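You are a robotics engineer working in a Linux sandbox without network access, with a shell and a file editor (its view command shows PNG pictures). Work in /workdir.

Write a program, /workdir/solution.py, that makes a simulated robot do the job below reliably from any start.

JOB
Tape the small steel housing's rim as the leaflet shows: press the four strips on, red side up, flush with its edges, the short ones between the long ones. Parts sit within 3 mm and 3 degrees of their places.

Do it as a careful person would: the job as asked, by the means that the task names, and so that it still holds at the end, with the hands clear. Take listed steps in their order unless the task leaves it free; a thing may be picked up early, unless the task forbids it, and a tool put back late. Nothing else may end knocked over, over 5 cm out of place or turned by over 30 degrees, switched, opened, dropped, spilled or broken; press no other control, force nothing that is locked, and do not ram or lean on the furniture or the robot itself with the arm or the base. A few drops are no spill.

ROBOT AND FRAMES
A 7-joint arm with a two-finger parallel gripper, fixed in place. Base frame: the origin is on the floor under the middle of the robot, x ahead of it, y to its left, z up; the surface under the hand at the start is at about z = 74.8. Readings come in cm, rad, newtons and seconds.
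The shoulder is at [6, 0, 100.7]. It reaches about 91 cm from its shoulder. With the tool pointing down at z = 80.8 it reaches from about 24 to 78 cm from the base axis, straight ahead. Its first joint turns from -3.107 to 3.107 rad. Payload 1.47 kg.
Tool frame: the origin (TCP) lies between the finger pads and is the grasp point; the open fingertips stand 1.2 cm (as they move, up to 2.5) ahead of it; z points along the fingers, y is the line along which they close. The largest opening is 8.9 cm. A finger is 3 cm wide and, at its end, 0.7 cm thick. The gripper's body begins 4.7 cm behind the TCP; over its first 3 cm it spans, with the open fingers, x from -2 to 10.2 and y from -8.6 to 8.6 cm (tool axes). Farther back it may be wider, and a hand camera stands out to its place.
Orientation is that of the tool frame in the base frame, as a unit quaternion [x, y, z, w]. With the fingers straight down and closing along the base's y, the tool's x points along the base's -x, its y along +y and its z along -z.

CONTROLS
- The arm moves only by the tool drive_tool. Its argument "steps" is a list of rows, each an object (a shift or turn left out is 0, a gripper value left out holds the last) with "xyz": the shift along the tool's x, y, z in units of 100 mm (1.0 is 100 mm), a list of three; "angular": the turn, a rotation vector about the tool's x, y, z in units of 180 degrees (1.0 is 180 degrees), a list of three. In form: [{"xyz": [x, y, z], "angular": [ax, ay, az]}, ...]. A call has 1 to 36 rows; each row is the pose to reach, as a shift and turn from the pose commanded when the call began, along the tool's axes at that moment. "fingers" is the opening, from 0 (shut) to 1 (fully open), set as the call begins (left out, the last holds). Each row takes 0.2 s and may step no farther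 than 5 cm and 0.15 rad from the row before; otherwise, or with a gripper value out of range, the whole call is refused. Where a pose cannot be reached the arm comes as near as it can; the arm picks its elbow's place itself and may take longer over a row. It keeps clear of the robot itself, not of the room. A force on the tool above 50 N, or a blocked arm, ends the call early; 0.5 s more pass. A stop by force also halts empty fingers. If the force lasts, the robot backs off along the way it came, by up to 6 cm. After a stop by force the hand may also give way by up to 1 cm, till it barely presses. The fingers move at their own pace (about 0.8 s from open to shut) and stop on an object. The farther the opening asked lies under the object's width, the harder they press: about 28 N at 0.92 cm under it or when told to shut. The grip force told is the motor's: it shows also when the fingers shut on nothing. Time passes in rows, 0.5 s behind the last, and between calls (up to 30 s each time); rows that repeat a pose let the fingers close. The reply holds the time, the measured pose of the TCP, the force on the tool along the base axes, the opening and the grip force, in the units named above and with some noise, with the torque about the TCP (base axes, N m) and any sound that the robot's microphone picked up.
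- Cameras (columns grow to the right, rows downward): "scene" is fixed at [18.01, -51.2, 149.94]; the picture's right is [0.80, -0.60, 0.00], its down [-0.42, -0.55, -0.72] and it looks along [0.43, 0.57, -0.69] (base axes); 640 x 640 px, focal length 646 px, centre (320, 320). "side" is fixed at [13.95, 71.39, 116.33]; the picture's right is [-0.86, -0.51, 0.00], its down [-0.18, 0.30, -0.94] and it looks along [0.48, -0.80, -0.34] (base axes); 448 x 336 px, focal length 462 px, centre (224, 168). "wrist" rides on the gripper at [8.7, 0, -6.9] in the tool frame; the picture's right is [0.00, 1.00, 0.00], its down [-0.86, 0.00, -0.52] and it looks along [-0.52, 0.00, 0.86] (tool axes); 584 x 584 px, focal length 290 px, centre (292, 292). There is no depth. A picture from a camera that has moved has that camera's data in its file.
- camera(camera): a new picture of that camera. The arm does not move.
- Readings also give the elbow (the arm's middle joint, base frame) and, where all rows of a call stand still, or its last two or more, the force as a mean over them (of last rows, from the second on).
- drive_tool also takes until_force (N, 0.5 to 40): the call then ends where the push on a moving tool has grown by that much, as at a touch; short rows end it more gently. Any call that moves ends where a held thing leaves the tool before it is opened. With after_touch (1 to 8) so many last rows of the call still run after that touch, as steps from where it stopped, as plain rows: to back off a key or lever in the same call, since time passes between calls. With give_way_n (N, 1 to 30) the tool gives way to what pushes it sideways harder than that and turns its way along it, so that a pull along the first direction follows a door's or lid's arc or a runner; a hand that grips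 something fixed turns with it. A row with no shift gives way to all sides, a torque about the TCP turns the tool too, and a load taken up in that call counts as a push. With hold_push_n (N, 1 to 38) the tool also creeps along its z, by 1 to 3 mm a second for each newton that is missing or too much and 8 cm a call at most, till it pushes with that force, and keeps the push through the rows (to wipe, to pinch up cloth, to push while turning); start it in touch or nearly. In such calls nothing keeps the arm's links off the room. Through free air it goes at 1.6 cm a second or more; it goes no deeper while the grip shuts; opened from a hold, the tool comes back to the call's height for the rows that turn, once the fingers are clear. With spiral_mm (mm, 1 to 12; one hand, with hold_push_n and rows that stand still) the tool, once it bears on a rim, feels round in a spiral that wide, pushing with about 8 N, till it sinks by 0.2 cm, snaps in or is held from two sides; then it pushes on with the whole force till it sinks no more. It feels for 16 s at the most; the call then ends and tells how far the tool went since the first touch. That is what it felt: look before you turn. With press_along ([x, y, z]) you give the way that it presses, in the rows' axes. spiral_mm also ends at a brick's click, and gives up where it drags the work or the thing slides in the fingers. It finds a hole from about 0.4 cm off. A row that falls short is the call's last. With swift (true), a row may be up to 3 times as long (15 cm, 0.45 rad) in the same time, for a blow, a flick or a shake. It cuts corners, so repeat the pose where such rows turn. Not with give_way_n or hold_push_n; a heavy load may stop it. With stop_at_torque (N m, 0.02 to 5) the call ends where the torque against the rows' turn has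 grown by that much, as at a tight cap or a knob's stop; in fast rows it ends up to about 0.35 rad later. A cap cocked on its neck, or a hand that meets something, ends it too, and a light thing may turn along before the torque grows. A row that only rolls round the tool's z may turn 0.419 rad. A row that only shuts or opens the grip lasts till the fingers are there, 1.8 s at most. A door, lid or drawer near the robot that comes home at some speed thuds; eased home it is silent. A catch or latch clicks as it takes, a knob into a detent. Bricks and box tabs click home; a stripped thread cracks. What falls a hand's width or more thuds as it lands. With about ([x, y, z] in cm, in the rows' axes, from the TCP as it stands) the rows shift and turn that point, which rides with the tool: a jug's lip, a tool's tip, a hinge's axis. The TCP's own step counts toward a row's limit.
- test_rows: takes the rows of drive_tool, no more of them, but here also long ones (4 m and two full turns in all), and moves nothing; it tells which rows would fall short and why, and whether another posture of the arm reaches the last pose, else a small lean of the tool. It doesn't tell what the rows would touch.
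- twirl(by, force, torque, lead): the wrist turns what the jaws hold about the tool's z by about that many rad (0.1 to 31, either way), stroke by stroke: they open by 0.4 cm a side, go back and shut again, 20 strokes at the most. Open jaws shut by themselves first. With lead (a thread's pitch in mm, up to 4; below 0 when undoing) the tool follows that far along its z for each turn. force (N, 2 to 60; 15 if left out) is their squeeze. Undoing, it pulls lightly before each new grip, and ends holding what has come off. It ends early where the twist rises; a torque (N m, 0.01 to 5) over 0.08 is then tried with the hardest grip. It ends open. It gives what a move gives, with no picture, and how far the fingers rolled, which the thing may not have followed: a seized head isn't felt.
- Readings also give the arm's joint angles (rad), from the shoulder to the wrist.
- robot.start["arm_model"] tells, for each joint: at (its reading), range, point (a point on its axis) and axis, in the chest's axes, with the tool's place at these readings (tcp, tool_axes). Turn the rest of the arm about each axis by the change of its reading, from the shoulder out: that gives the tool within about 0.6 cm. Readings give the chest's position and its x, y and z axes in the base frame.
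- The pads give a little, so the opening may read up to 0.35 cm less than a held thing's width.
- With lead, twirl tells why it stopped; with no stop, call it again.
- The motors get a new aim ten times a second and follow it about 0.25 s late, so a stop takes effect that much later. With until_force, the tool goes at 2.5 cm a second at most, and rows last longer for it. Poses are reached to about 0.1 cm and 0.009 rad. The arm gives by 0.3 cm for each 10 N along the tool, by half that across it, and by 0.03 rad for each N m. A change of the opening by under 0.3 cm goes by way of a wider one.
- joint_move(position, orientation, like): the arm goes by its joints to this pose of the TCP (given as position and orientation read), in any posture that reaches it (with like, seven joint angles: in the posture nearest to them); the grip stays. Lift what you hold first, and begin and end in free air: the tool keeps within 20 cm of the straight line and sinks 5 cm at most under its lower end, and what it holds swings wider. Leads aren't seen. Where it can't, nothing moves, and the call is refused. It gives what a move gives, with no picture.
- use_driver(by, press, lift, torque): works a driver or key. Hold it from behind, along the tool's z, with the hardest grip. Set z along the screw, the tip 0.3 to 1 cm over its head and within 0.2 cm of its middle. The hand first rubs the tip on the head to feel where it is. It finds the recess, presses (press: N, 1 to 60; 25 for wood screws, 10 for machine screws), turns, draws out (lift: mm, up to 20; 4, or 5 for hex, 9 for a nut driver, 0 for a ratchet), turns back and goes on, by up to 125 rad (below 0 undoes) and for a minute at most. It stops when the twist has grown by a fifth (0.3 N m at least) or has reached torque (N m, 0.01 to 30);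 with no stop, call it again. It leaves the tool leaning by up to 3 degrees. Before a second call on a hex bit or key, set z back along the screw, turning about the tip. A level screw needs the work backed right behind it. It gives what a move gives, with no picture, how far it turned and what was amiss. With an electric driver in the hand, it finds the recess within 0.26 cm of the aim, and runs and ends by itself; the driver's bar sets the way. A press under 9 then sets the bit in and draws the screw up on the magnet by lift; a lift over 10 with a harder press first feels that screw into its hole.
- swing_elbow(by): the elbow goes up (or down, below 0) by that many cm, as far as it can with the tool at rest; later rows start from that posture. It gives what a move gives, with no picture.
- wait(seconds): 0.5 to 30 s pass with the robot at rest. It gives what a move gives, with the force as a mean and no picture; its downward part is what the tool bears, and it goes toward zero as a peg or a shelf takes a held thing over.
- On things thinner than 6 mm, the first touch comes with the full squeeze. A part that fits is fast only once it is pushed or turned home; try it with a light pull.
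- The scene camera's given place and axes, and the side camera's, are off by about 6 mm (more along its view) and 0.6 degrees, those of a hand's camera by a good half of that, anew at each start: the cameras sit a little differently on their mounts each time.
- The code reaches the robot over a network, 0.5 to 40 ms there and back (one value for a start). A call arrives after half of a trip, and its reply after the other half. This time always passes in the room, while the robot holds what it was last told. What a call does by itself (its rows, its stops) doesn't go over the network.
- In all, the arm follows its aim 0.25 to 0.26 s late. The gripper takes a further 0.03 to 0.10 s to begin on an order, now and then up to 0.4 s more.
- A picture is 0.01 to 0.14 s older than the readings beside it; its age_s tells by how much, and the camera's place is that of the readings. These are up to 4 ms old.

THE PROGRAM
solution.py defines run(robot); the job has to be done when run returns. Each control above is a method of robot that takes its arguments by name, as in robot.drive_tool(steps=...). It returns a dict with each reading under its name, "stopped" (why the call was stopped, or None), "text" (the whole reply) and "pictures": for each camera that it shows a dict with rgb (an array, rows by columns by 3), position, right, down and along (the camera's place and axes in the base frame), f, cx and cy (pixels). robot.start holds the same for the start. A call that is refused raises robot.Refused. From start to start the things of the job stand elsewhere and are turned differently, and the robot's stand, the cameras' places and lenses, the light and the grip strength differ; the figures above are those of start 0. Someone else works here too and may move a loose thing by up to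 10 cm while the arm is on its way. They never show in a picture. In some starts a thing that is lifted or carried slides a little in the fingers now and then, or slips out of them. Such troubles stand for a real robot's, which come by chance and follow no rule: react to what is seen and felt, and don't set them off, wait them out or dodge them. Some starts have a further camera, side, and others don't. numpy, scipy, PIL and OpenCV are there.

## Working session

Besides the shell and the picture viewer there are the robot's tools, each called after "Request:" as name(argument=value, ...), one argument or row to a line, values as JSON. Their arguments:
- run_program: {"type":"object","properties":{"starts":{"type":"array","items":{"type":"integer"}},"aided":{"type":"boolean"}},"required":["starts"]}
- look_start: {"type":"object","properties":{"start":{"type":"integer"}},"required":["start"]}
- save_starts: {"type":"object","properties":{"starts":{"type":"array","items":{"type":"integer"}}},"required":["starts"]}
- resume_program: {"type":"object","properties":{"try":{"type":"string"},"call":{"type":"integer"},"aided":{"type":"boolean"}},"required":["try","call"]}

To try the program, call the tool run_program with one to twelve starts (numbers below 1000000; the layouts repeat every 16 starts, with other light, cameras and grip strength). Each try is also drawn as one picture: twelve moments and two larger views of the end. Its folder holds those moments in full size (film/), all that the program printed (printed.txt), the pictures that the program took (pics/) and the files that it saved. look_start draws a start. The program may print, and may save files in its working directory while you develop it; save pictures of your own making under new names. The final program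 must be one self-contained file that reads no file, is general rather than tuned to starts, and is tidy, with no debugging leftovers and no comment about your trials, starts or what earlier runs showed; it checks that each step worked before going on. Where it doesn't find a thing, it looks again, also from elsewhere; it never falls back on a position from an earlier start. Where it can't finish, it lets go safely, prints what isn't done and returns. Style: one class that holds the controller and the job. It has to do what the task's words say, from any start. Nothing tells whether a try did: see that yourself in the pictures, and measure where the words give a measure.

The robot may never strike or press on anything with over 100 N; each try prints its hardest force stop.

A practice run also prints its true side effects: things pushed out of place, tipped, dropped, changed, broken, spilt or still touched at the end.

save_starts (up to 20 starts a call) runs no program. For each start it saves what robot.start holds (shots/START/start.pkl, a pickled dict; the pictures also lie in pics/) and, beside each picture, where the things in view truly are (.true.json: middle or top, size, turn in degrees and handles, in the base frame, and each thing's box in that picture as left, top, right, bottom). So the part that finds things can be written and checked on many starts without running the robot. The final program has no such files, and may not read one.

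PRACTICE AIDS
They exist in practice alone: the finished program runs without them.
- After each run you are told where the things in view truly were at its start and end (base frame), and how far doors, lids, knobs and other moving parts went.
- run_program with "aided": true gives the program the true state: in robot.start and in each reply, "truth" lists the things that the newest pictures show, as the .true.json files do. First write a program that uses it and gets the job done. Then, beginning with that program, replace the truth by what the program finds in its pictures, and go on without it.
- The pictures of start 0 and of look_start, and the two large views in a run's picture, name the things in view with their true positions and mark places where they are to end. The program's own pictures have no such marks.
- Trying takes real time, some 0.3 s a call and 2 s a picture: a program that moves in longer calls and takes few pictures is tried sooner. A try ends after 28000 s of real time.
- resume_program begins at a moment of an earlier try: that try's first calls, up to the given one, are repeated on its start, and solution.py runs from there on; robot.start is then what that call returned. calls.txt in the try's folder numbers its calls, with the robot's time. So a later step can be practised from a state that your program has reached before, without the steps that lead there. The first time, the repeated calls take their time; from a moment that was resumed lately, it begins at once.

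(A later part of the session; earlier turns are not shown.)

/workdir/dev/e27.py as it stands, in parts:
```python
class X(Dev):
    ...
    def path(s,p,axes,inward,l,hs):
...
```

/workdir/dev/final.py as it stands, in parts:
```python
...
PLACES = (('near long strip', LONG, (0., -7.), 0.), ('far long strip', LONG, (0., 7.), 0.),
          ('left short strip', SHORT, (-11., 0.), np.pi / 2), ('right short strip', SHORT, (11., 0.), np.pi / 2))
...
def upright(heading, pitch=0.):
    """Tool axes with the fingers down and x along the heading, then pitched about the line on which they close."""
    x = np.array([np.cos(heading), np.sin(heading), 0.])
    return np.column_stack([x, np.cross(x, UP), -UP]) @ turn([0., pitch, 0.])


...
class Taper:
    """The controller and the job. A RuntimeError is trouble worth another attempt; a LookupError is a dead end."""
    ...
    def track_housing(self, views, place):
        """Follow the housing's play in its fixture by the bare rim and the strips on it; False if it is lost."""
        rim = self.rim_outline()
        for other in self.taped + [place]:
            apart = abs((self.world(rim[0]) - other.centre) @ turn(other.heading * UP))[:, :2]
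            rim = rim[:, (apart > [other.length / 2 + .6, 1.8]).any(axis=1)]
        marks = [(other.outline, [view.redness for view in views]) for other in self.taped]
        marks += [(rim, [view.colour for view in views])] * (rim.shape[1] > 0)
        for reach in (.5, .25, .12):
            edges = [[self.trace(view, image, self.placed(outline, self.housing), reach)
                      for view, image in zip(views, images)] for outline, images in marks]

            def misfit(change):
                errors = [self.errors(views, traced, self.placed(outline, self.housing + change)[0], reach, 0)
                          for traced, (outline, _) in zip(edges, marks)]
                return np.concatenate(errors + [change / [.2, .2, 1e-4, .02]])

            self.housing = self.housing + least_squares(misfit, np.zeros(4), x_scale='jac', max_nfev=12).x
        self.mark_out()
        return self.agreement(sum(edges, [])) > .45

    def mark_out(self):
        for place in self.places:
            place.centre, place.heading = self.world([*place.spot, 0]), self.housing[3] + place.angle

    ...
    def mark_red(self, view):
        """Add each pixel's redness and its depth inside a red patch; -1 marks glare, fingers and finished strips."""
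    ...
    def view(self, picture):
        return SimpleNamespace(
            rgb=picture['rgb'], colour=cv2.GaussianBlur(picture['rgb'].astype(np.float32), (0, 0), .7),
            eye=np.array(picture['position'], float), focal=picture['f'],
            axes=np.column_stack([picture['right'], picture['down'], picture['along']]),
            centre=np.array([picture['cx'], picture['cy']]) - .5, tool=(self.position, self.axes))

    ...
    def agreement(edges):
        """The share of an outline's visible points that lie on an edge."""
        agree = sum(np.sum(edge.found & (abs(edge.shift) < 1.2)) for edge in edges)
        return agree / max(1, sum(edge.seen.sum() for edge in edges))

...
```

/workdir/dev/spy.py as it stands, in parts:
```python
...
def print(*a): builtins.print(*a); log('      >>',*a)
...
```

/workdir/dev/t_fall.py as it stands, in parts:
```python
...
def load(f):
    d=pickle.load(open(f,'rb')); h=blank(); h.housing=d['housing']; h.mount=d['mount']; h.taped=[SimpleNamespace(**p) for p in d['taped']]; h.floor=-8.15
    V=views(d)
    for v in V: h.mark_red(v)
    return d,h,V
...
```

```bash
cd /workdir; sed -n 800,1160p dev/final.py
```

```text
                    row, column = np.unravel_index(score.argmax(), score.shape)
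                    shape = np.r_[grid @ [column, row, 1], heading, np.pi / 2, -bend * links]
                    peaks.append((score[row, column], SimpleNamespace(length=length, shape=shape)))
                    score[max(0, row - 8):row + 9] = 0
        for score, bar in sorted(peaks, key=lambda peak: -peak[0]):
            if score > .4 and not self.among(bar, bars, length / 3):
                bars.append(bar)
        return bars[:4]

    def fit_strip(self, views, strip, reaches=(.9, .6, .3, .15), contrast=10.):
        """Fit a strip's shape to its edges. match is the share of the visible edge that agrees, share of all of it."""
        def traced(reach):
            outline = self.strip_outline(strip)
            edges = [self.trace(view, view.redness, outline, reach) for view in views]
            for view, edge in zip(views, edges):
                edge.seen &= ~self.hidden(view, outline[0]) & (self.core_at(view, outline[0] - .5 * outline[2]) >= 0)
                edge.found &= edge.seen & (edge.strength > contrast)
                edge.seen &= edge.found | (self.core_at(view, outline[0] + .3 * outline[2]) >= 0)
            return edges

        for reach in reaches:
            edges, before = traced(reach), strip.shape

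            def misfit(values):
                points = self.strip_outline(SimpleNamespace(length=strip.length, shape=values[:-1]))[0]
                return np.r_[self.errors(views, edges, points, reach, values[-1]), values[-1] / .3,
                             2.5 * np.sin(2 * values[4]), 2 * np.diff(values[5:-1]), .5 * (values[:-1] - before)]

            shape = least_squares(misfit, np.r_[before, 0], x_scale='jac', max_nfev=12).x[:-1]
            strip = SimpleNamespace(length=strip.length, shape=shape)
        edges = traced(.1)
        good = np.array([edge.found & (abs(edge.shift) < 1.5) for edge in edges])
        seen = np.array([edge.seen for edge in edges])
        ends = [(good[:, end::2].sum(), seen[:, end::2].sum()) for end in (-6, -5)]
        strip.match = min([good.sum() / max(seen.sum(), 1)] + [(hit + 2) / (count + 2) + .3 for hit, count in ends])
        strip.share = np.mean(good.sum(axis=0) >= min(2, len(views)))
        strip.ends = [hit > 1 for hit, _ in ends]
        strip.sure = all(strip.ends) and min(strip.share, strip.match) > .85
        strip.face = self.red_face(views, strip)
        return strip

    @staticmethod
    def best_of(fits):
        fits = [fit for fit in fits if fit.match > .75 and fit.share > .45]
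        return sorted(fits, key=lambda fit: -fit.match - .3 * fit.share)[:1]

    def red_face(self, views, strip):
        """The way in which the strip's red side faces."""
        nodes, links, side = self.chain(strip)
        normal = np.cross(links.mean(axis=0), side)
        normal /= np.linalg.norm(normal)
        facing = np.array([normal @ (view.eye - strip.shape[:3]) for view in views])
        sign = np.sign(facing[abs(facing).argmax()])
        redness = [np.median(map_coordinates(view.redness, self.project(view, nodes[1:-1])[:, ::-1].T, order=1))
                   for view, seen in zip(views, sign * facing) if seen > .6 * abs(facing).max()]
        return sign * normal * (1 if max(redness) > 35 else -1)

    @staticmethod
    def straight(length, middle, heading):
        return SimpleNamespace(length=length, shape=np.r_[middle, heading, np.zeros(LINKS[length] + 1)])

    @staticmethod
    def chain(strip):
        """The ends of a strip's links, their directions, and the direction across the strip."""
        heading, roll, slopes = strip.shape[3], strip.shape[4], strip.shape[5:]
        axes = turn(heading * UP) @ turn([roll, 0, 0])
        links = np.cos(slopes)[:, None] * axes[:, 0] + np.sin(slopes)[:, None] * axes[:, 2]
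        nodes = np.vstack([np.zeros(3), np.cumsum(links, axis=0)]) * strip.length / len(links)
        return nodes - nodes[len(links) // 2:][:2].mean(axis=0) + strip.shape[:3], links, axes[:, 1]

    def spine(self, strip):
        """Distances along a strip from its middle, a millimetre apart, and the points there."""
        nodes = self.chain(strip)[0]
        arcs = np.arange(-strip.length / 2, strip.length / 2 + .01, .1)
        knots = np.linspace(-strip.length / 2, strip.length / 2, len(nodes))
        return arcs, np.column_stack([np.interp(arcs, knots, nodes[:, k]) for k in range(3)])

    def strip_outline(self, strip):
        """Points on a strip's long edges and, last, three on either end, with tangents and outward directions."""
        nodes, links, side = self.chain(strip)
        spine = np.concatenate([nodes[:-1] + share * np.diff(nodes, axis=0) for share in (.15, .38, .62, .85)])
        tips = np.concatenate([nodes[[0, -1]] + share * WIDE * side for share in (-.25, 0, .25)])
        points = np.vstack([spine + side * WIDE / 2, spine - side * WIDE / 2, tips])
        tangents = np.vstack([np.tile(links, (8, 1)), np.tile(side, (6, 1))])
        outward = np.vstack([np.repeat([side, -side], len(spine), axis=0), np.tile([-links[0], links[-1]], (3, 1))])
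        return np.array([points, tangents, outward])

    # ---- Pictures

    def look(self, target, heading, height, asides=(-.3, 0., .3)):
        """Pictures of the target from this high above it, each from a share of that height to one side."""
        height = max(height, self.housing[2] + 17 - target[2])
        outward = np.sign(upright(heading)[:, 1] @ (target - SHOULDER))
        for shift in (0, .1, .2, .3, .4):
            poses = [self.viewpoint(target, heading, height, (aside - shift * outward) * height,
                                    (-.28, .28, -.15, .15, 0) if 0 < k < len(asides) - 1 else (0, .15, -.15, .3, -.3))
                     for k, aside in enumerate(asides)]
            if all(self.reaches(*pose) for pose in poses):
                break
        self.rise()
        if np.linalg.norm(poses[-1][0] - self.position) < np.linalg.norm(poses[0][0] - self.position):
            poses.reverse()
        views = []
        for position, axes in poses:
            if self.move(self.within_reach(position, axes), axes) and np.linalg.norm(self.reply['force']) > 8:
                raise RuntimeError('the hand met something on its way')
            views.append(self.snap())
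        return views

    def viewpoint(self, target, heading, height, aside, pitches):
        """The first pose, by order of the pitches, that is free and within reach and has the target in view."""
        level = upright(heading)
        eye = height * (UP + .21 * level[:, 0]) + aside * level[:, 1]
        poses = []
        for pitch in pitches:
            for roll in (0, -.2, .2, -.4, .4):
                axes = level @ turn([0, pitch, 0]) @ turn([roll, 0, 0])
                if abs(np.arctan2(aside, height) - roll) < .55:
                    poses.append((target + turn(pitch * level[:, 1]) @ eye - axes @ self.lens, axes))
        return next((pose for pose in poses if self.reaches(*pose) and self.clearance(*pose) > 3), poses[0])

    def snap(self):
        """A picture of the hand camera, placed by the tool's measured pose."""
        view = self.view(self.robot.camera(camera='wrist')['pictures']['wrist'])
        view.eye, view.axes = self.position + self.axes @ self.lens, self.axes @ self.lens_axes
        return view

    def view(self, picture):
        return SimpleNamespace(
            rgb=picture['rgb'], colour=cv2.GaussianBlur(picture['rgb'].astype(np.float32), (0, 0), .7),
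            eye=np.array(picture['position'], float), focal=picture['f'],
            axes=np.column_stack([picture['right'], picture['down'], picture['along']]),
            centre=np.array([picture['cx'], picture['cy']]) - .5, tool=(self.position, self.axes))

    def camera(self, view, mount=None):
        """The camera's place and axes, corrected for how it sits on its mount."""
        mount = self.mount if mount is None else mount
        return view.eye + view.axes @ mount[:3], view.axes @ turn(mount[3:])

    def project(self, view, points, mount=None):
        eye, axes = self.camera(view, mount)
        local = (points - eye) @ axes
        return view.centre + view.focal * local[..., :2] / np.maximum(local[..., 2:], .1)

    def finger_row(self, view):
        """The picture's row from which on the fingers may be in the way."""
        position, axes = view.tool
        return self.project(view, position + axes @ [PAD + .5, 0., TIP])[1]

    def plan_view(self, view, image, centre, heading, cell, size):
        """The level plane round the centre as seen from above, and the matrix from its cells to the room."""
        eye, axes = self.camera(view)
        lens = np.array([[view.focal, 0, view.centre[0]], [0, view.focal, view.centre[1]], [0, 0, 1]]) @ axes.T
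        steps = cell * turn(heading * UP)[:, :2]
        grid = np.c_[steps, centre - steps @ [size / 2, size / 2]]
        return grid, cv2.warpPerspective(image, lens @ (grid - np.outer(eye, [0, 0, 1])), (size, size),
                                         flags=cv2.INTER_LINEAR | cv2.WARP_INVERSE_MAP, borderValue=(np.nan,) * 3)

    def trace(self, view, image, outline, reach):
        """For each point of an outline, the edge in the image that lies within reach of it, to a part of a pixel."""
        points, tangents, outward = outline
        at = self.project(view, points)
        along = self.project(view, points + .05 * tangents) - at
        along /= np.linalg.norm(along, axis=1, keepdims=True) + 1e-9
        normal = along[:, ::-1] * [1, -1]
        spread = np.sum((self.project(view, points + .05 * outward) - at) * normal, axis=1) / .05
        normal *= np.sign(spread)[:, None]
        limit = np.maximum(reach * abs(spread), 2.)
        offsets = np.arange(-np.ceil(min(limit.max(), 30)) - 1.5, np.ceil(min(limit.max(), 30)) + 2, .5)
        grid = (at[:, None, None] + offsets[:, None, None] * normal[:, None, None]
                + np.arange(-2, 3)[:, None] * along[:, None, None])
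        profile = cv2.remap(image, grid.reshape(len(at), -1, 2).astype(np.float32), None, cv2.INTER_CUBIC,
                            borderMode=cv2.BORDER_REPLICATE)
        profile = profile.reshape(len(at), len(offsets), 5, -1).mean(axis=2)
        fall = profile[:, :-2] - profile[:, 2:]
        fall = fall[..., 0] if image.ndim == 2 else np.linalg.norm(fall, axis=2)
        offsets = offsets[2:-2]
        before, here, after = fall[:, :-2], fall[:, 1:-1], fall[:, 2:]
        peaks = (here >= before) & (here > after) & (here > 4) & (abs(offsets) <= limit[:, None])
        merit = peaks * np.sqrt(abs(here)) * (1 - .6 * (offsets / limit[:, None]) ** 2)
        pick = np.arange(len(at)), merit.argmax(axis=1)
        bend = np.minimum((before - 2 * here + after)[pick], -1e-6)
        shift = offsets[pick[1]] + .25 * (before - after)[pick] / bend
        seen = (at > 4).all(axis=1) & (at[:, 0] < image.shape[1] - 4) & (at[:, 1] < self.finger_row(view))
        return SimpleNamespace(pixel=at + shift[:, None] * normal, normal=normal, shift=shift, seen=seen,
                               found=seen & peaks[pick], strength=here[pick])

    def errors(self, views, edges, points, reach, bloom, mount=None):
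        """Pixels from the points to their traced edges, less the bloom of a bright face, with outliers damped."""
        errors = np.concatenate([np.sum((self.project(view, points, mount) - edge.pixel) * edge.normal, 1)[edge.found]
                                 for view, edge in zip(views, edges)]) + bloom
        scale = .3 + 3 * reach
        return np.sign(errors) * scale * np.sqrt(np.log1p((errors / scale) ** 2))

    @staticmethod
    def agreement(edges):
        """The share of an outline's visible points that lie on an edge."""
        agree = sum(np.sum(edge.found & (abs(edge.shift) < 1.2)) for edge in edges)
        return agree / max(1, sum(edge.seen.sum() for edge in edges))

    # ---- The arm

    def command(self, tool, **arguments):
        try:
            self.note(tool(**arguments))
        except self.robot.Refused as refusal:
            raise RuntimeError(f'a move was refused ({refusal})') from refusal
        return self.reply['stopped']

    def note(self, reply):
        self.reply, self.before = reply, self.position
        self.position = np.array(reply['position'], float)
        self.axes = Rotation.from_quat(reply['orientation']).as_matrix()

    def follow(self, poses, **options):
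        """Drive through poses given in the base frame; return why the call was stopped, if it was."""
        rows = [{'xyz': (self.axes.T @ (position - self.position) / 10).tolist(),
                 'angular': (Rotation.from_matrix(self.axes.T @ axes).as_rotvec() / np.pi).tolist()}
                for position, axes in poses]
        return self.command(self.robot.drive_tool, steps=rows, **options)

    def move(self, position, axes=None, step=3., **options):
        """Drive straight to a pose, turning the way that keeps the wrist within its range."""
        axes = self.axes if axes is None else axes
        while True:
            swing = self.heading(axes) - self.heading(self.axes)
            tilt = Rotation.from_matrix((turn(swing * UP) @ self.axes).T @ axes).as_rotvec()
            way = position - self.position
            count = 1 + int(max(np.linalg.norm(way) / step, (abs(swing) + np.linalg.norm(tilt)) / .12))
            poses = [(self.position + share * way, turn(share * swing * UP) @ self.axes @ turn(share * tilt))
                     for share in np.arange(1, min(count, 35) + 1) / count]
            stopped = self.follow(poses + poses[-1:], **options)
            if stopped or count <= 35 or np.linalg.norm(self.position - poses[-1][0]) > 1:
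                return stopped

    def travel(self, position, axes=None, step=3.):
        """Move through free air, and check that the hand arrived with whatever it carries."""
        axes = self.axes if axes is None else axes
        for _ in range(3):
            stopped = self.move(position, axes, step)
            if self.carrying and not self.holding():
                raise RuntimeError('the strip slipped out of the fingers')
            if np.linalg.norm(self.reply['force']) > 12:
                raise RuntimeError('the hand met something on its way')
            if np.linalg.norm(self.position - position) < 1:
                return
            if stopped and 'left the tool' not in stopped:
                break
        raise RuntimeError('the hand did not get to where it was sent')

    def settle(self, position, axes, slack=.06):
        """Correct the pose until it is within the slack."""
        for _ in range(8):
            error = abs(self.axes.T @ (position - self.position)) / [1.3, 1, 2]
            twist = abs(Rotation.from_matrix(self.axes.T @ axes).as_rotvec()) / [2, 3, 1]
            if error.max() < slack and twist.max() < slack / 18:
                return
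            self.travel(position, axes)

    def approach(self, hover, axes, up=UP):
        """Go to a pose from above, clear of the housing."""
        self.rise()
        above = hover + max(0, self.housing[2] + 3 - self.corner(hover, axes)[2]) * up
        self.travel(self.within_reach(above, axes), axes)
        self.travel(hover, axes, step=2.)
        self.settle(hover, axes, slack=.15)

    def rise(self, height=4.):
        """Lift the fingertips to at least this height over the rim."""
        gap = self.housing[2] + height - self.corner(self.position, self.axes)[2]
        if gap > .5:
            self.travel(self.position + min(gap, 6) * UP, step=1.5)
        if gap > 6.5:
            self.travel(self.within_reach(self.position + (gap - 6) * UP, self.axes), step=1.5)

    def touch(self, way, step=.1):
        """Feel along a shift; True once a second, short push confirms a touch."""
        start = self.position
        for _ in range(3):
            if not self.move(start + way, step=step, until_force=3.):
                return False
            if self.move(self.position + way * .3 / np.linalg.norm(way), step=.1, until_force=3.):
                return True
        return True

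    def home(self, position, heading):
        """Go to an upright pose high over the bench, with the elbow up and the wrist mid-range."""
        bearing = np.arctan2(position[1], position[0])
        try:
            self.command(self.robot.joint_move, position=position.tolist(),
                         orientation=Rotation.from_matrix(upright(heading)).as_quat().tolist(),
                         like=[bearing, .2, 0., 1.8, 0., 1.2, bearing - heading])
        except RuntimeError:
            self.travel(position, upright(heading))

    def fingers(self, width):
        self.command(self.robot.drive_tool, steps=[{}] * 3, fingers=width / SPAN)

    def shut(self, width, **options):
        self.command(self.robot.drive_tool, steps=[{}] * 4, fingers=width / SPAN, **options)
        return self.holding()

    def holding(self):
        return self.reply['gripper_force'] > 2 and self.reply['width'] > WIDE - .35

    def release(self):
        self.carrying = False
        self.fingers(OPEN + .4)
        self.move(self.position + 3 * UP, step=1.)
        self.fingers(OPEN)

    def facing(self, heading, near=None):
        """The heading or its opposite, whichever is the shorter turn and within the wrist's range."""
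        near = self.heading(self.axes) if near is None else near
        bearing = np.arctan2(self.housing[1], self.housing[0])
        return min(wrap(heading + np.array([0, np.pi])),
                   key=lambda option: abs(option - near) + 9 * (abs(option - bearing) > 2.2))

    def swing(self, axes):
        """How far the wrist has to turn to get to these axes."""
        return abs(self.heading(axes) - self.heading(self.axes))

    @staticmethod
    def heading(axes):
        return np.arctan2(axes[0, 1], -axes[1, 1])

    @staticmethod
    def corner(position, axes):
        """The middle between the fingertips' lowest corners."""
        return position + axes @ [-PAD * np.sign(axes[2, 0]), 0., TIP]

    def clearance(self, position, axes, part=HAND):
        points = position + part @ axes.T
        return np.min(points[:, 2] - self.ground(points))

    @staticmethod
    def reaches(position, axes):
        """Whether the arm's links are long enough for the pose, and it is not too near the base."""
        wrist = position - 24.7 * axes[:, 2] - SHOULDER
        along = wrist @ axes[:, 2]
        across = np.linalg.norm(wrist - along * axes[:, 2])
        return np.hypot(across - 7.6, along) < 63.7 and np.hypot(*position[:2]) > 27

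    def within_reach(self, position, axes):
        """The position, drawn in toward the robot as far as it takes to reach it."""
        inward = (SHOULDER - position) * [1, 1, 0]
        for share in np.arange(0, .4, .01):
            if self.reaches(position + share * inward, axes):
                return position + share * inward
        return position


def run(robot):
    Taper(robot).run()
```

```bash
cd /workdir; cat dev/spy.py; cat dev/sum.py; ls dev; ls runs/050_start1 | head -50
```

```text
import pickle, time, builtins
LIMIT=750
def print(*a): builtins.print(*a); log('      >>',*a)
def log(*a): builtins.print(*a,file=open('log.txt','a'))
np.set_printoptions(precision=2,suppress=True,linewidth=200)
class Spy:
    def __init__(s,r): s.r=r; s.start=r.start; s.truth=r.start.get('truth'); s.t=0; s.n=0
    def __getattr__(s,n):
        f=getattr(s.r,n)
        def g(**k):
            d=f(**k); s.n+=1; s.t=d.get('time_s',s.t)
            if n=='camera': s.truth=d.get('truth')
            open('replies.txt','a').write(f'--- {s.n} {n} {str(k)[:150]}\n'+d['text']+'\n')
            if 'out of reach' in d['text']: log('   !! reach',s.n,d['position'])
            if s.n>LIMIT: raise SystemError('dev limit')
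            if d.get('stopped') and 'as much as was asked' not in d['stopped'] and 'row 2: the held' not in d['stopped']: log('   !!',s.n,s.t,d['stopped'][:70],d['position'])
            return d
        return g
class Dev(Taper):
    def say(s,*a): log(f'[{s.robot.n} {s.robot.t:.0f}s]',*a)
    def true(s,key,near):
        ts=[t for t in s.robot.truth or [] if key in t['name']]
        return min(ts,key=lambda t:np.linalg.norm(np.array(t['centre'][:2])-near[:2])) if ts else None
    def inhand(s,tag):
        if s.robot.truth is None: return
        s.snap(); t=s.true('strip',s.position)
        if t: s.say('  hand',tag,'rel',np.array(t['centre'])-s.position+[0,0,TIP],t['yaw'],t['tilt'],np.array(t['foot_top_z'])-s.position[2]+TIP,s.reply['width'],s.reply['gripper_force'])
    def find_housing(s):
        Taper.find_housing(s); s.say('housing',s.housing[:3],np.degrees(s.housing[3]).round(2),s.mount[:3])
    def look(s,*a,**k):
        v=Taper.look(s,*a,**k); s.lastviews=v; return v
    def find_strips(s,views,spot):
        S=Taper.find_strips(s,views,spot)
        s.dump('f',views,spot)
        s.say('find at',s.local(spot),[(x.length,round(float(x.match),2),round(float(x.share),2)) for x in S]); return S
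    def dump(s,tag,views,spot):
        pickle.dump(dict(views=[{k:v for k,v in vars(v).items() if k not in('core','redness','colour')} for v in views],spot=spot,housing=s.housing,mount=s.mount,lens=(s.lens,s.lens_axes),taped=[vars(p) for p in s.taped],truth=s.robot.truth),open(f'{tag}_{s.robot.n:03d}.pkl','wb'))
    def find_strip(s,length):
        x=Taper.find_strip(s,length); s.say('strip',s.local(x.shape[:3]),np.degrees(x.shape[3:]).round(0)); return x
    def pick(s,strip):
        h=Taper.pick(s,strip)
        if h is None: return
        s.say('picked arcs',h.arcs[[0,-1]],'depth',TIP-h.points[[0,-1],2],'head',np.degrees(s.heading(s.axes)).round(0),s.reply['width'],s.reply['gripper_force']); return h
    def settle(s,p,R,slack=.06):
        n=s.robot.n; Taper.settle(s,p,R,slack)
        if slack<.1: s.say('  settled',s.robot.n-n,s.position-p,np.degrees(Rotation.from_matrix(s.axes@R.T).as_rotvec())); s.inhand('low')
    def follow(s,poses,**k):
        return Taper.follow(s,poses,**k)
    def let_go(s):
        if s.carrying:
            s.say('DROP at',s.local(s.position),'holding',s.holding()); s.robot.camera(camera='scene')
            for t in s.robot.truth or []:
                if 'strip' in t['name'] and np.linalg.norm(np.array(t['centre'])[:2]-s.position[:2])<16: s.say('    ',t['name'][:5],s.local(np.array(t['centre'])),t['yaw'],t['tilt'],t['foot_top_z'])
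        Taper.let_go(s)
    def rel(s,place):
        t=s.true('strip',place.centre); h=s.true('housing',place.centre)
        if t and h: return (np.array(t['centre'])-h['centre']-(place.centre-s.housing[:3]))[:2],t['yaw'],t['foot_top_z'],h['centre'][:2]
    def inspect(s,place):
        r=Taper.inspect(s,place); s.dump('i',s.lastviews,place.centre); n=s.seen[0]; R=turn(place.heading*UP); e=R@np.r_[(n[0,0]+n[-1,0])/2,n[:,1].mean(),0]
        s.say('INSPECT',place.name,np.round(r,2),'H',s.housing[:2],np.degrees(s.housing[3]).round(2),'seen',e[:2],'yaw',np.degrees((n[-1,1]-n[0,1])/place.length).round(1),'top',n[:,2].max().round(2),'m',round(s.seen[1],2),'true',s.rel(place)); return r
    def shut(s,*a,**k):
        r=Taper.shut(s,*a,**k)
        if k: s.say('  nip',r,s.reply['width'],s.local(s.corner(s.position,s.axes)),s.reply['force'])
        return r
    def topple(s,strip):
        s.say('  nip: topple',strip.face); Taper.topple(s,strip); s.inhand('toppled')
    def turn_over(s,strip):
        s.say('  nip: turn over',strip.face); Taper.turn_over(s,strip); s.inhand('turned')
    def peel(s,strip):
        s.say('  peel'); return Taper.peel(s,strip)
def run(robot):
    h=Dev(Spy(robot)); h.run()
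    if h.robot.truth:
        h.look(h.housing[:3],0,26,[0.])
        for p in h.taped: h.say('END',p.name,h.rel(p))
def resumed(robot,f,cls=None):
    r=Spy(robot); r.start=dict(r.start,pictures=dict(wrist=dict(rgb=np.zeros((4,4,3)),position=[0,0,0],right=[1,0,0],down=[0,1,0],along=[0,0,1],f=1,cx=0,cy=0)))
    h=(cls or Dev)(r); d=pickle.load(open('/workdir/runs/'+f,'rb')); h.lens,h.lens_axes=d.get('lens',(np.array([8.67,0,-6.94]),turn(np.radians([-24.39,-24.42,87.59])))); h.housing=d['housing']; h.mount=d['mount']; h.mark_out(); h.taped=h.places[:len(d['taped'])]
    for p,q in zip(h.taped,d['taped']): p.outline=q.get('outline')
    h.spot=d['spot']; return h
import sys,re,glob
for r in sys.argv[1:]:
    L=open(r+'/log.txt').read().split('\n'); print('==',r,L[0][-60:])
    seen={}
    for l in L:
        l=l.replace('array','').replace(' strip','')
        if 'INSPECT' in l:
            m=re.search(r'INSPECT (\w+ \w+) \[(.*?)\].*seen (\[.*?\]) yaw (\S+).* m (\S+)',l); seen.setdefault(m[1],[]).append(' '.join(f'{m[2].split()[0]}{m[3]}y{m[4]}'.split())+('' if float(m[5])>.9 else ' m'+m[5]))
        elif 'END' in l:
            m=re.search(r'END (\w+ \w+) \(\((\[.*?\])\), (\S+), (\[.*?\])',l)
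            print('  ',m[1],'true',m[2],m[3],m[4],'| seen',*seen.get(m[1],[]),sep=' ') if m else print(l)
        elif 'DROP' in l or '>> ' in l and 'slipped' not in l or '!!' in l and 'left the tool' not in l or 'nip' in l or re.search(r'\]      (long|short)',l): print(' '.join(l.split())[:120])
    print('  ',L[-2][:12])
core.py
core_v1.py
core_v2.py
core_v3.py
e1.py
e10.py
e11.py
e12.py
e13.py
e14.py
e15.py
e16.py
e17.py
e2.py
e20.py
e21.py
e22.py
e23.py
e24.py
e25.py
e26.py
e27.py
e28.py
e29.py
e3.py
e30.py
e31.py
e32.py
e33.py
e4.py
e5.py
e6.py
e7.py
e8.py
e9.py
final.py
geo.py
lib.py
mk.sh
mont.py
qs.py
rep.py
showf.py
skip.py
spy.py
sum.py
t_cal.py
t_cal2.py
t_cal3.py
t_cal4.py
t_dbg.py
t_fall.py
t_find.py
t_fit.py
t_off.py
t_res.py
t_res2.py
t_seg.py
t_spot.py
t_strip.py
x1.py
x2.py
x3.py
x4.py
x5.py
x6.py
calls.txt
f_033.pkl
f_106.pkl
f_123.pkl
f_141.pkl
f_159.pkl
f_231.pkl
f_292.pkl
film
film.png
i_056.pkl
i_100.pkl
i_180.pkl
i_225.pkl
i_252.pkl
i_286.pkl
i_312.pkl
i_347.pkl
log.txt
pics
printed.txt
replies.txt
solution.py
```

```bash
cd /workdir; cat > dev/t_trk.py <<'E'
import sys,glob,pickle; sys.path.insert(0,'dev')
import final; from final import *
np.set_printoptions(precision=2,suppress=True,linewidth=200)
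def mk(d):
    h=Taper.__new__(Taper); h.housing=d['housing'].copy(); h.mount=d['mount']; h.lens,h.lens_axes=d['lens']
    h.places=[SimpleNamespace(name=n,length=l,spot=s,angle=a,outline=None) for n,l,s,a in PLACES]; h.mark_out()
    h.taped=h.places[:len(d['taped'])]
    for p,q in zip(h.taped,d['taped']): p.outline=q['outline']
    V=[SimpleNamespace(**v) for v in d['views']]
    for v in V: v.colour=cv2.GaussianBlur(v.rgb.astype(np.float32),(0,0),.7)
    return h,V
last=[]
og=Taper.agreement
def ag(e):
    r=og(e); last.append((r,sum(x.seen.sum() for x in e))); return r
Taper.agreement=staticmethod(ag)
res=[]
for f in sorted(sum([glob.glob(a+'/i_*.pkl') for a in sys.argv[1:]],[])):
    d=pickle.load(open(f,'rb'))
    out=[]
    for off in ((0,0),(3,0),(0,3),(1,1)):
        h,V=mk(d)
        h.housing[:2]+=off; h.mark_out()
        for v in V: h.mark_red(v)
        h.track_housing(V,h.places[len(h.taped)]); out.append(last[-1][0])
    res.append([len(h.taped),last[-4][1]]+out)
res=np.array(res)
for k in range(4):
    r=res[res[:,0]==k]; print(k,len(r),'n',r[:,1].min(),'min',r[:,2:].min(0),'median',np.median(r[:,2:],0),'max',r[:,2:].max(0))
E
time python dev/t_trk.py runs/050_start* runs/049_start*
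```

```text
0 24 n 267.0 min [0.96 0.52 0.72 0.15] median [1.   0.59 0.83 0.21] max [1.   0.65 0.89 0.26]
1 24 n 189.0 min [0.92 0.35 0.58 0.07] median [1.   0.53 0.75 0.18] max [1.   0.57 0.87 0.27]
2 24 n 148.0 min [0.88 0.06 0.58 0.05] median [0.99 0.11 0.7  0.07] max [1.   0.4  0.77 0.12]
3 22 n 140.0 min [0.84 0.06 0.77 0.  ] median [0.98 0.08 0.89 0.01] max [1.   0.21 0.91 0.04]
real	0m56.921s
user	0m55.639s
sys	0m1.081s
```

```bash
cd /workdir; python - <<'E'
s=open('dev/final.py').read()
def rep(a,b):
    global s
    assert s.count(a)==1,a
    s=s.replace(a,b)
rep("""        marks = [(other.outline, [view.redness for view in views]) for other in self.taped]
""","""        marks = [(other.outline, [view.redness for view in views]) for other in self.taped if other.outline is not None]
""")
rep("""        return self.agreement(sum(edges, [])) > .45
""","""        return all(self.agreement(sum(edges, []), way) > .4 for way in upright(self.housing[3]).T[:2])
""")
rep("""        return SimpleNamespace(pixel=at + shift[:, None] * normal, normal=normal, shift=shift, seen=seen,
                               found=seen & peaks[pick], strength=here[pick])
""","""        return SimpleNamespace(pixel=at + shift[:, None] * normal, normal=normal, shift=shift, seen=seen,
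                               found=seen & peaks[pick], strength=here[pick], tangents=tangents)
""")
rep('''    def agreement(edges):
        """The share of an outline's visible points that lie on an edge."""
        agree = sum(np.sum(edge.found & (abs(edge.shift) < 1.2)) for edge in edges)
        return agree / max(1, sum(edge.seen.sum() for edge in edges))
''','''    def agreement(edges, way=None):
        """The share of an outline's visible points that lie on an edge; with a way, only where it runs that way."""
        seen = [edge.seen & (way is None or abs(edge.tangents @ way) > .7) for edge in edges]
        agree = sum(np.sum(part & edge.found & (abs(edge.shift) < 1.2)) for part, edge in zip(seen, edges))
        return agree / max(1, sum(part.sum() for part in seen))
''')
open('dev/final.py','w').write(s)
t=open('dev/t_trk.py').read()
t=t.replace("""def ag(e):
    r=og(e); last.append((r,sum(x.seen.sum() for x in e))); return r
""","""def ag(e,way=None):
    r=og(e,way); last.append((r,sum((x.seen&(abs(x.tangents@way)>.7)).sum() for x in e))); return 1
""").replace("out.append(last[-1][0])","out.append(min(last[-1][0],last[-2][0]))").replace("last[-4][1]","min(last[-8][1],last[-7][1])")
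open('dev/t_trk.py','w').write(t)
E
grep -n "outline" dev/final.py | head -30; awk 'length>120' dev/final.py; time python dev/t_trk.py runs/050_start* runs/049_start* runs/063_start* runs/047_start*
```

```text
73:        self.places = [SimpleNamespace(name=name, length=length, spot=spot, angle=angle, outline=None)
153:        points, tangents, outward = self.strip_outline(strip)
154:        place.outline = np.array([points - self.housing[:3], tangents, outward]) @ turn(self.housing[3] * UP)
539:        rim = self.rim_outline()
555:        rim = self.rim_outline()
559:        marks = [(other.outline, [view.redness for view in views]) for other in self.taped if other.outline is not None]
562:            edges = [[self.trace(view, image, self.placed(outline, self.housing), reach)
563:                      for view, image in zip(views, images)] for outline, images in marks]
566:                errors = [self.errors(views, traced, self.placed(outline, self.housing + change)[0], reach, 0)
567:                          for traced, (outline, _) in zip(edges, marks)]
579:    def rim_outline():
590:    def placed(outline, housing):
591:        points, tangents, outward = outline @ turn(housing[3] * UP).T
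812:            outline = self.strip_outline(strip)
813:            edges = [self.trace(view, view.redness, outline, reach) for view in views]
815:                edge.seen &= ~self.hidden(view, outline[0]) & (self.core_at(view, outline[0] - .5 * outline[2]) >= 0)
817:                edge.seen &= edge.found | (self.core_at(view, outline[0] + .3 * outline[2]) >= 0)
824:                points = self.strip_outline(SimpleNamespace(length=strip.length, shape=values[:-1]))[0]
877:    def strip_outline(self, strip):
958:    def trace(self, view, image, outline, reach):
959:        """For each point of an outline, the edge in the image that lies within reach of it, to a part of a pixel."""
960:        points, tangents, outward = outline
996:        """The share of an outline's visible points that lie on an edge; with a way, only where it runs that way."""
0 32 n 95.0 min [0.93 0.02 0.55 0.  ] median [0.99 0.19 0.73 0.06] max [1.   0.32 0.85 0.17]
1 33 n 69.0 min [0.8  0.   0.28 0.  ] median [0.99 0.   0.57 0.  ] max [1.   0.04 0.78 0.19]
2 30 n 19.0 min [0.86 0.   0.14 0.  ] median [0.97 0.03 0.31 0.02] max [1.   0.07 0.49 0.05]
3 28 n 13.0 min [0.57 0.   0.   0.  ] median [0.96 0.01 0.   0.  ] max [1.   0.16 0.   0.03]
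real	1m17.682s
user	1m15.985s
sys	0m1.497s
```

```bash
cd /workdir; sed -i 's/self.agreement(sum(edges, \[\]), way) > .4 for/self.agreement(sum(edges, []), way) > .3 for/' dev/final.py; cp dev/final.py solution.py; python -c "import solution"
```

```text
(no output)
```

Request:
run_program(
  starts=[100,101,102,103],
)

```text
start 100: the program ran to its end; ended at 735 s after 448 calls; force stops 0; side effects: none; picture: runs/067_start100/film.png
truly, at the start (base frame, cm): long foam tape strip middle [58.9, 30.1, 77.7], turned -90.0 degrees; long foam tape strip middle [64.9, 28.5, 77.7], turned -90.0 degrees; short foam tape strip middle [58.8, -22.5, 78.1], turned -91.0 degrees; short foam tape strip middle [64.8, -22.9, 78.1], turned -88.0 degrees; small steel housing middle [57.3, 0.3, 78.7], turned -90.0 degrees
truly, at the end (base frame, cm): long foam tape strip middle [50.3, 0.4, 82.3], turned -90.0 degrees; long foam tape strip middle [64.4, 0.4, 82.3], turned -90.0 degrees; short foam tape strip middle [57.5, 11.3, 82.3], turned 180.0 degrees; short foam tape strip middle [57.5, -10.7, 82.3], turned 0.0 degrees; small steel housing middle [57.4, 0.3, 78.7], turned -90.0 degrees; taping leaflet middle [83.4, 0.2, 87.3], turned -90.0 degrees
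near long strip: the strip slipped out of the fingers; trying again
near long strip: the fingers did not catch the strip; trying again
near long strip: the strip slipped out of the fingers; trying again
near long strip: the fingers did not catch the strip; trying again
near long strip: the fingers did not catch the strip; trying again
all four strips are on

start 101: the program ran to its end; ended at 686 s after 406 calls; force stops 0; side effects: none; picture: runs/067_start101/film.png
truly, at the start (base frame, cm): long foam tape strip middle [63.9, 20.1, 77.7], turned -90.0 degrees; long foam tape strip middle [69.9, 18.5, 77.7], turned -90.0 degrees; short foam tape strip middle [63.8, -32.5, 78.1], turned -91.0 degrees; short foam tape strip middle [69.8, -32.9, 78.1], turned -88.0 degrees
truly, at the end (base frame, cm): long foam tape strip middle [55.4, -9.6, 82.3], turned -90.0 degrees; long foam tape strip middle [69.3, -9.6, 82.3], turned -90.0 degrees; short foam tape strip middle [62.4, 1.3, 82.3], turned -180.0 degrees; short foam tape strip middle [62.4, -20.6, 82.3], turned 0.0 degrees; small steel housing middle [62.3, -9.6, 78.7], turned -90.0 degrees; taping leaflet middle [87.3, -18.8, 87.3], turned -82.0 degrees
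near long strip: the strip slipped out of the fingers; trying again
left short strip: the strip slipped out of the fingers; trying again
all four strips are on

start 102: the program ran to its end; ended at 398 s after 293 calls; force stops 0; side effects: none; picture: runs/067_start102/film.png
truly, at the start (base frame, cm): long foam tape strip middle [58.9, 20.1, 77.7], turned -90.0 degrees; long foam tape strip middle [64.9, 18.5, 77.7], turned -90.0 degrees; short foam tape strip middle [58.8, -32.5, 78.1], turned -91.0 degrees; short foam tape strip middle [64.8, -32.9, 78.1], turned -88.0 degrees; small steel housing middle [57.3, -9.7, 78.7], turned -90.0 degrees
truly, at the end (base frame, cm): long foam tape strip middle [50.4, -9.7, 82.3], turned -90.0 degrees; long foam tape strip middle [64.4, -9.7, 82.3], turned -90.0 degrees; short foam tape strip middle [57.3, 1.3, 82.3], turned -180.0 degrees; short foam tape strip middle [57.5, -20.7, 82.3], turned 0.0 degrees; small steel housing middle [57.4, -9.7, 78.7], turned -90.0 degrees; taping leaflet middle [84.1, 0.9, 87.3], turned -84.0 degrees
all four strips are on

start 103: the program ran to its end; ended at 407 s after 304 calls; force stops 0; side effects: none; picture: runs/067_start103/film.png
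truly, at the start (base frame, cm): long foam tape strip middle [58.9, 20.1, 77.7], turned -90.0 degrees; long foam tape strip middle [64.9, 18.5, 77.7], turned -90.0 degrees; short foam tape strip middle [58.8, -32.5, 78.1], turned -91.0 degrees; short foam tape strip middle [64.8, -32.9, 78.1], turned -88.0 degrees; small steel housing middle [57.3, -9.7, 78.7], turned -90.0 degrees
truly, at the end (base frame, cm): long foam tape strip middle [50.4, -9.5, 82.3], turned -90.0 degrees; long foam tape strip middle [64.3, -9.6, 82.3], turned -90.0 degrees; short foam tape strip middle [57.2, 1.4, 82.3], turned 180.0 degrees; short foam tape strip middle [57.3, -20.6, 82.3], turned 0.0 degrees; small steel housing middle [57.4, -9.6, 78.7], turned -90.0 degrees; taping leaflet middle [89.0, -17.2, 87.3], turned -93.0 degrees
all four strips are on
```

View /workdir/runs/067_start100/film.png

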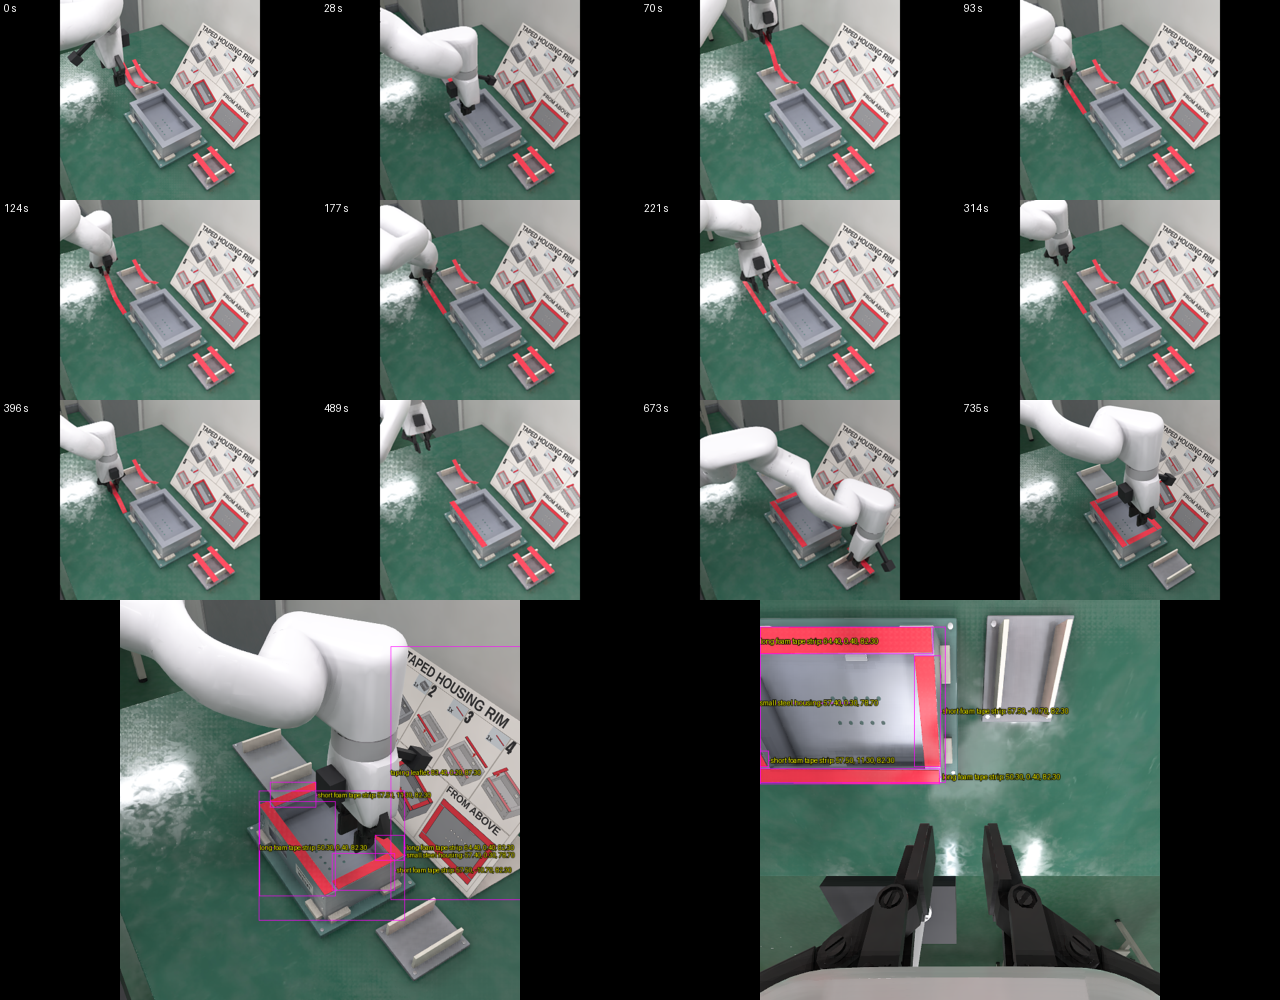

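```bash
cd /workdir; ls runs/067_start100 runs/067_start100/film; ls runs/067_start100/pics | tail -8; head -c 1500 runs/067_start100/calls.txt; cat dev/mont.py
```

```text
runs/067_start100:
calls.txt
film
film.png
pics
printed.txt
solution.py

runs/067_start100/film:
00_0s.png
01_28s.png
02_70s.png
03_93s.png
04_124s.png
05_177s.png
06_221s.png
07_314s.png
08_396s.png
09_489s.png
10_673s.png
11_735s.png
460_wrist.json
460_wrist.png
462_wrist.json
462_wrist.png
493_wrist.json
493_wrist.png
495_wrist.json
495_wrist.png
1 1.8 s drive_tool
2 7.3 s joint_move
3 8.5 s drive_tool
4 8.5 s camera
5 15.1 s drive_tool
6 15.1 s camera
7 17.2 s drive_tool
8 17.2 s camera
9 19.2 s drive_tool
10 19.2 s camera
11 22.8 s drive_tool
12 22.8 s camera
13 25.0 s drive_tool
14 25.0 s camera
15 26.4 s drive_tool
16 28.4 s drive_tool
17 29.5 s drive_tool
18 33.5 s drive_tool
19 34.5 s drive_tool
20 35.6 s drive_tool
21 37.2 s drive_tool
22 40.7 s drive_tool
23 40.8 s camera
24 42.8 s drive_tool
25 42.8 s camera
26 44.8 s drive_tool
27 44.8 s camera
28 48.3 s drive_tool
29 48.3 s camera
30 50.2 s drive_tool
31 50.3 s camera
32 52.0 s drive_tool
33 52.1 s camera
34 55.8 s drive_tool
35 57.4 s drive_tool
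36 62.5 s drive_tool
37 63.7 s drive_tool
38 65.5 s drive_tool
39 67.2 s drive_tool
40 70.0 s drive_tool
41 72.6 s drive_tool
42 73.9 s drive_tool
43 75.5 s drive_tool
44 76.6 s drive_tool
45 77.7 s drive_tool
46 77.8 s camera
47 79.5 s drive_tool
48 79.6 s camera
49 81.5 s drive_tool
50 81.5 s camera
51 85.2 s drive_tool
52 86.9 s drive_tool
53 90.0 s drive_tool
54 91.2 s drive_tool
55 92.7 s drive_tool
56 100.5 s drive_tool
57 108.2 s drive_tool
58 116.0 s drive_tool
59 123.7 s drive_tool
60 126.5 s drive_tool
61 130.0 s drive_tool
62 131.8 s drive_tool
63 133.0 s drive_tool
64 134.3 s drive_tool
65 135.8 s drive_tool
66 137.2 s drive_tool
67 138.9 s drive_tool
68 140.3 s drive_tool
69 142.2 s drive_tool
70 142.3 s camera
71 143.8 s drive_tool
72 143.8 s camera
73 145.4 s drive_tool
74 145.5 s camera
75 149.0 s dimport sys,cv2,numpy as np
# usage: mont.py out cols size files...
out,cols,size=sys.argv[1],int(sys.argv[2]),int(sys.argv[3]); ims=[]
for f in sys.argv[4:]:
    crop=None
    if '@' in f: f,c=f.split('@'); crop=list(map(int,c.split(',')))
    im=cv2.imread(f)
    if crop: im=im[crop[1]:crop[3],crop[0]:crop[2]]
    k=size/max(im.shape[:2]); im=cv2.resize(im,None,fx=k,fy=k,interpolation=cv2.INTER_CUBIC if k>1 else cv2.INTER_AREA)
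    ims.append((im,f.split('/')[-1]))
Hh=max(i.shape[0] for i,_ in ims); W=max(i.shape[1] for i,_ in ims); o=[]
for im,n in ims:
    c=np.zeros((Hh,W,3),np.uint8); c[:im.shape[0],:im.shape[1]]=im; cv2.putText(c,n,(3,14),0,0.45,(0,255,255),1); o.append(c)
while len(o)%cols: o.append(np.zeros_like(o[0]))
cv2.imwrite(out,np.vstack([np.hstack(o[i:i+cols]) for i in range(0,len(o),cols)]))
```

```bash
cd /workdir; python dev/mont.py /tmp/m.png 1 1280 runs/067_start101/film.png@0,600,1280,1000 runs/067_start102/film.png@0,600,1280,1000 runs/067_start103/film.png@0,600,1280,1000
```

```text
(no output)
```

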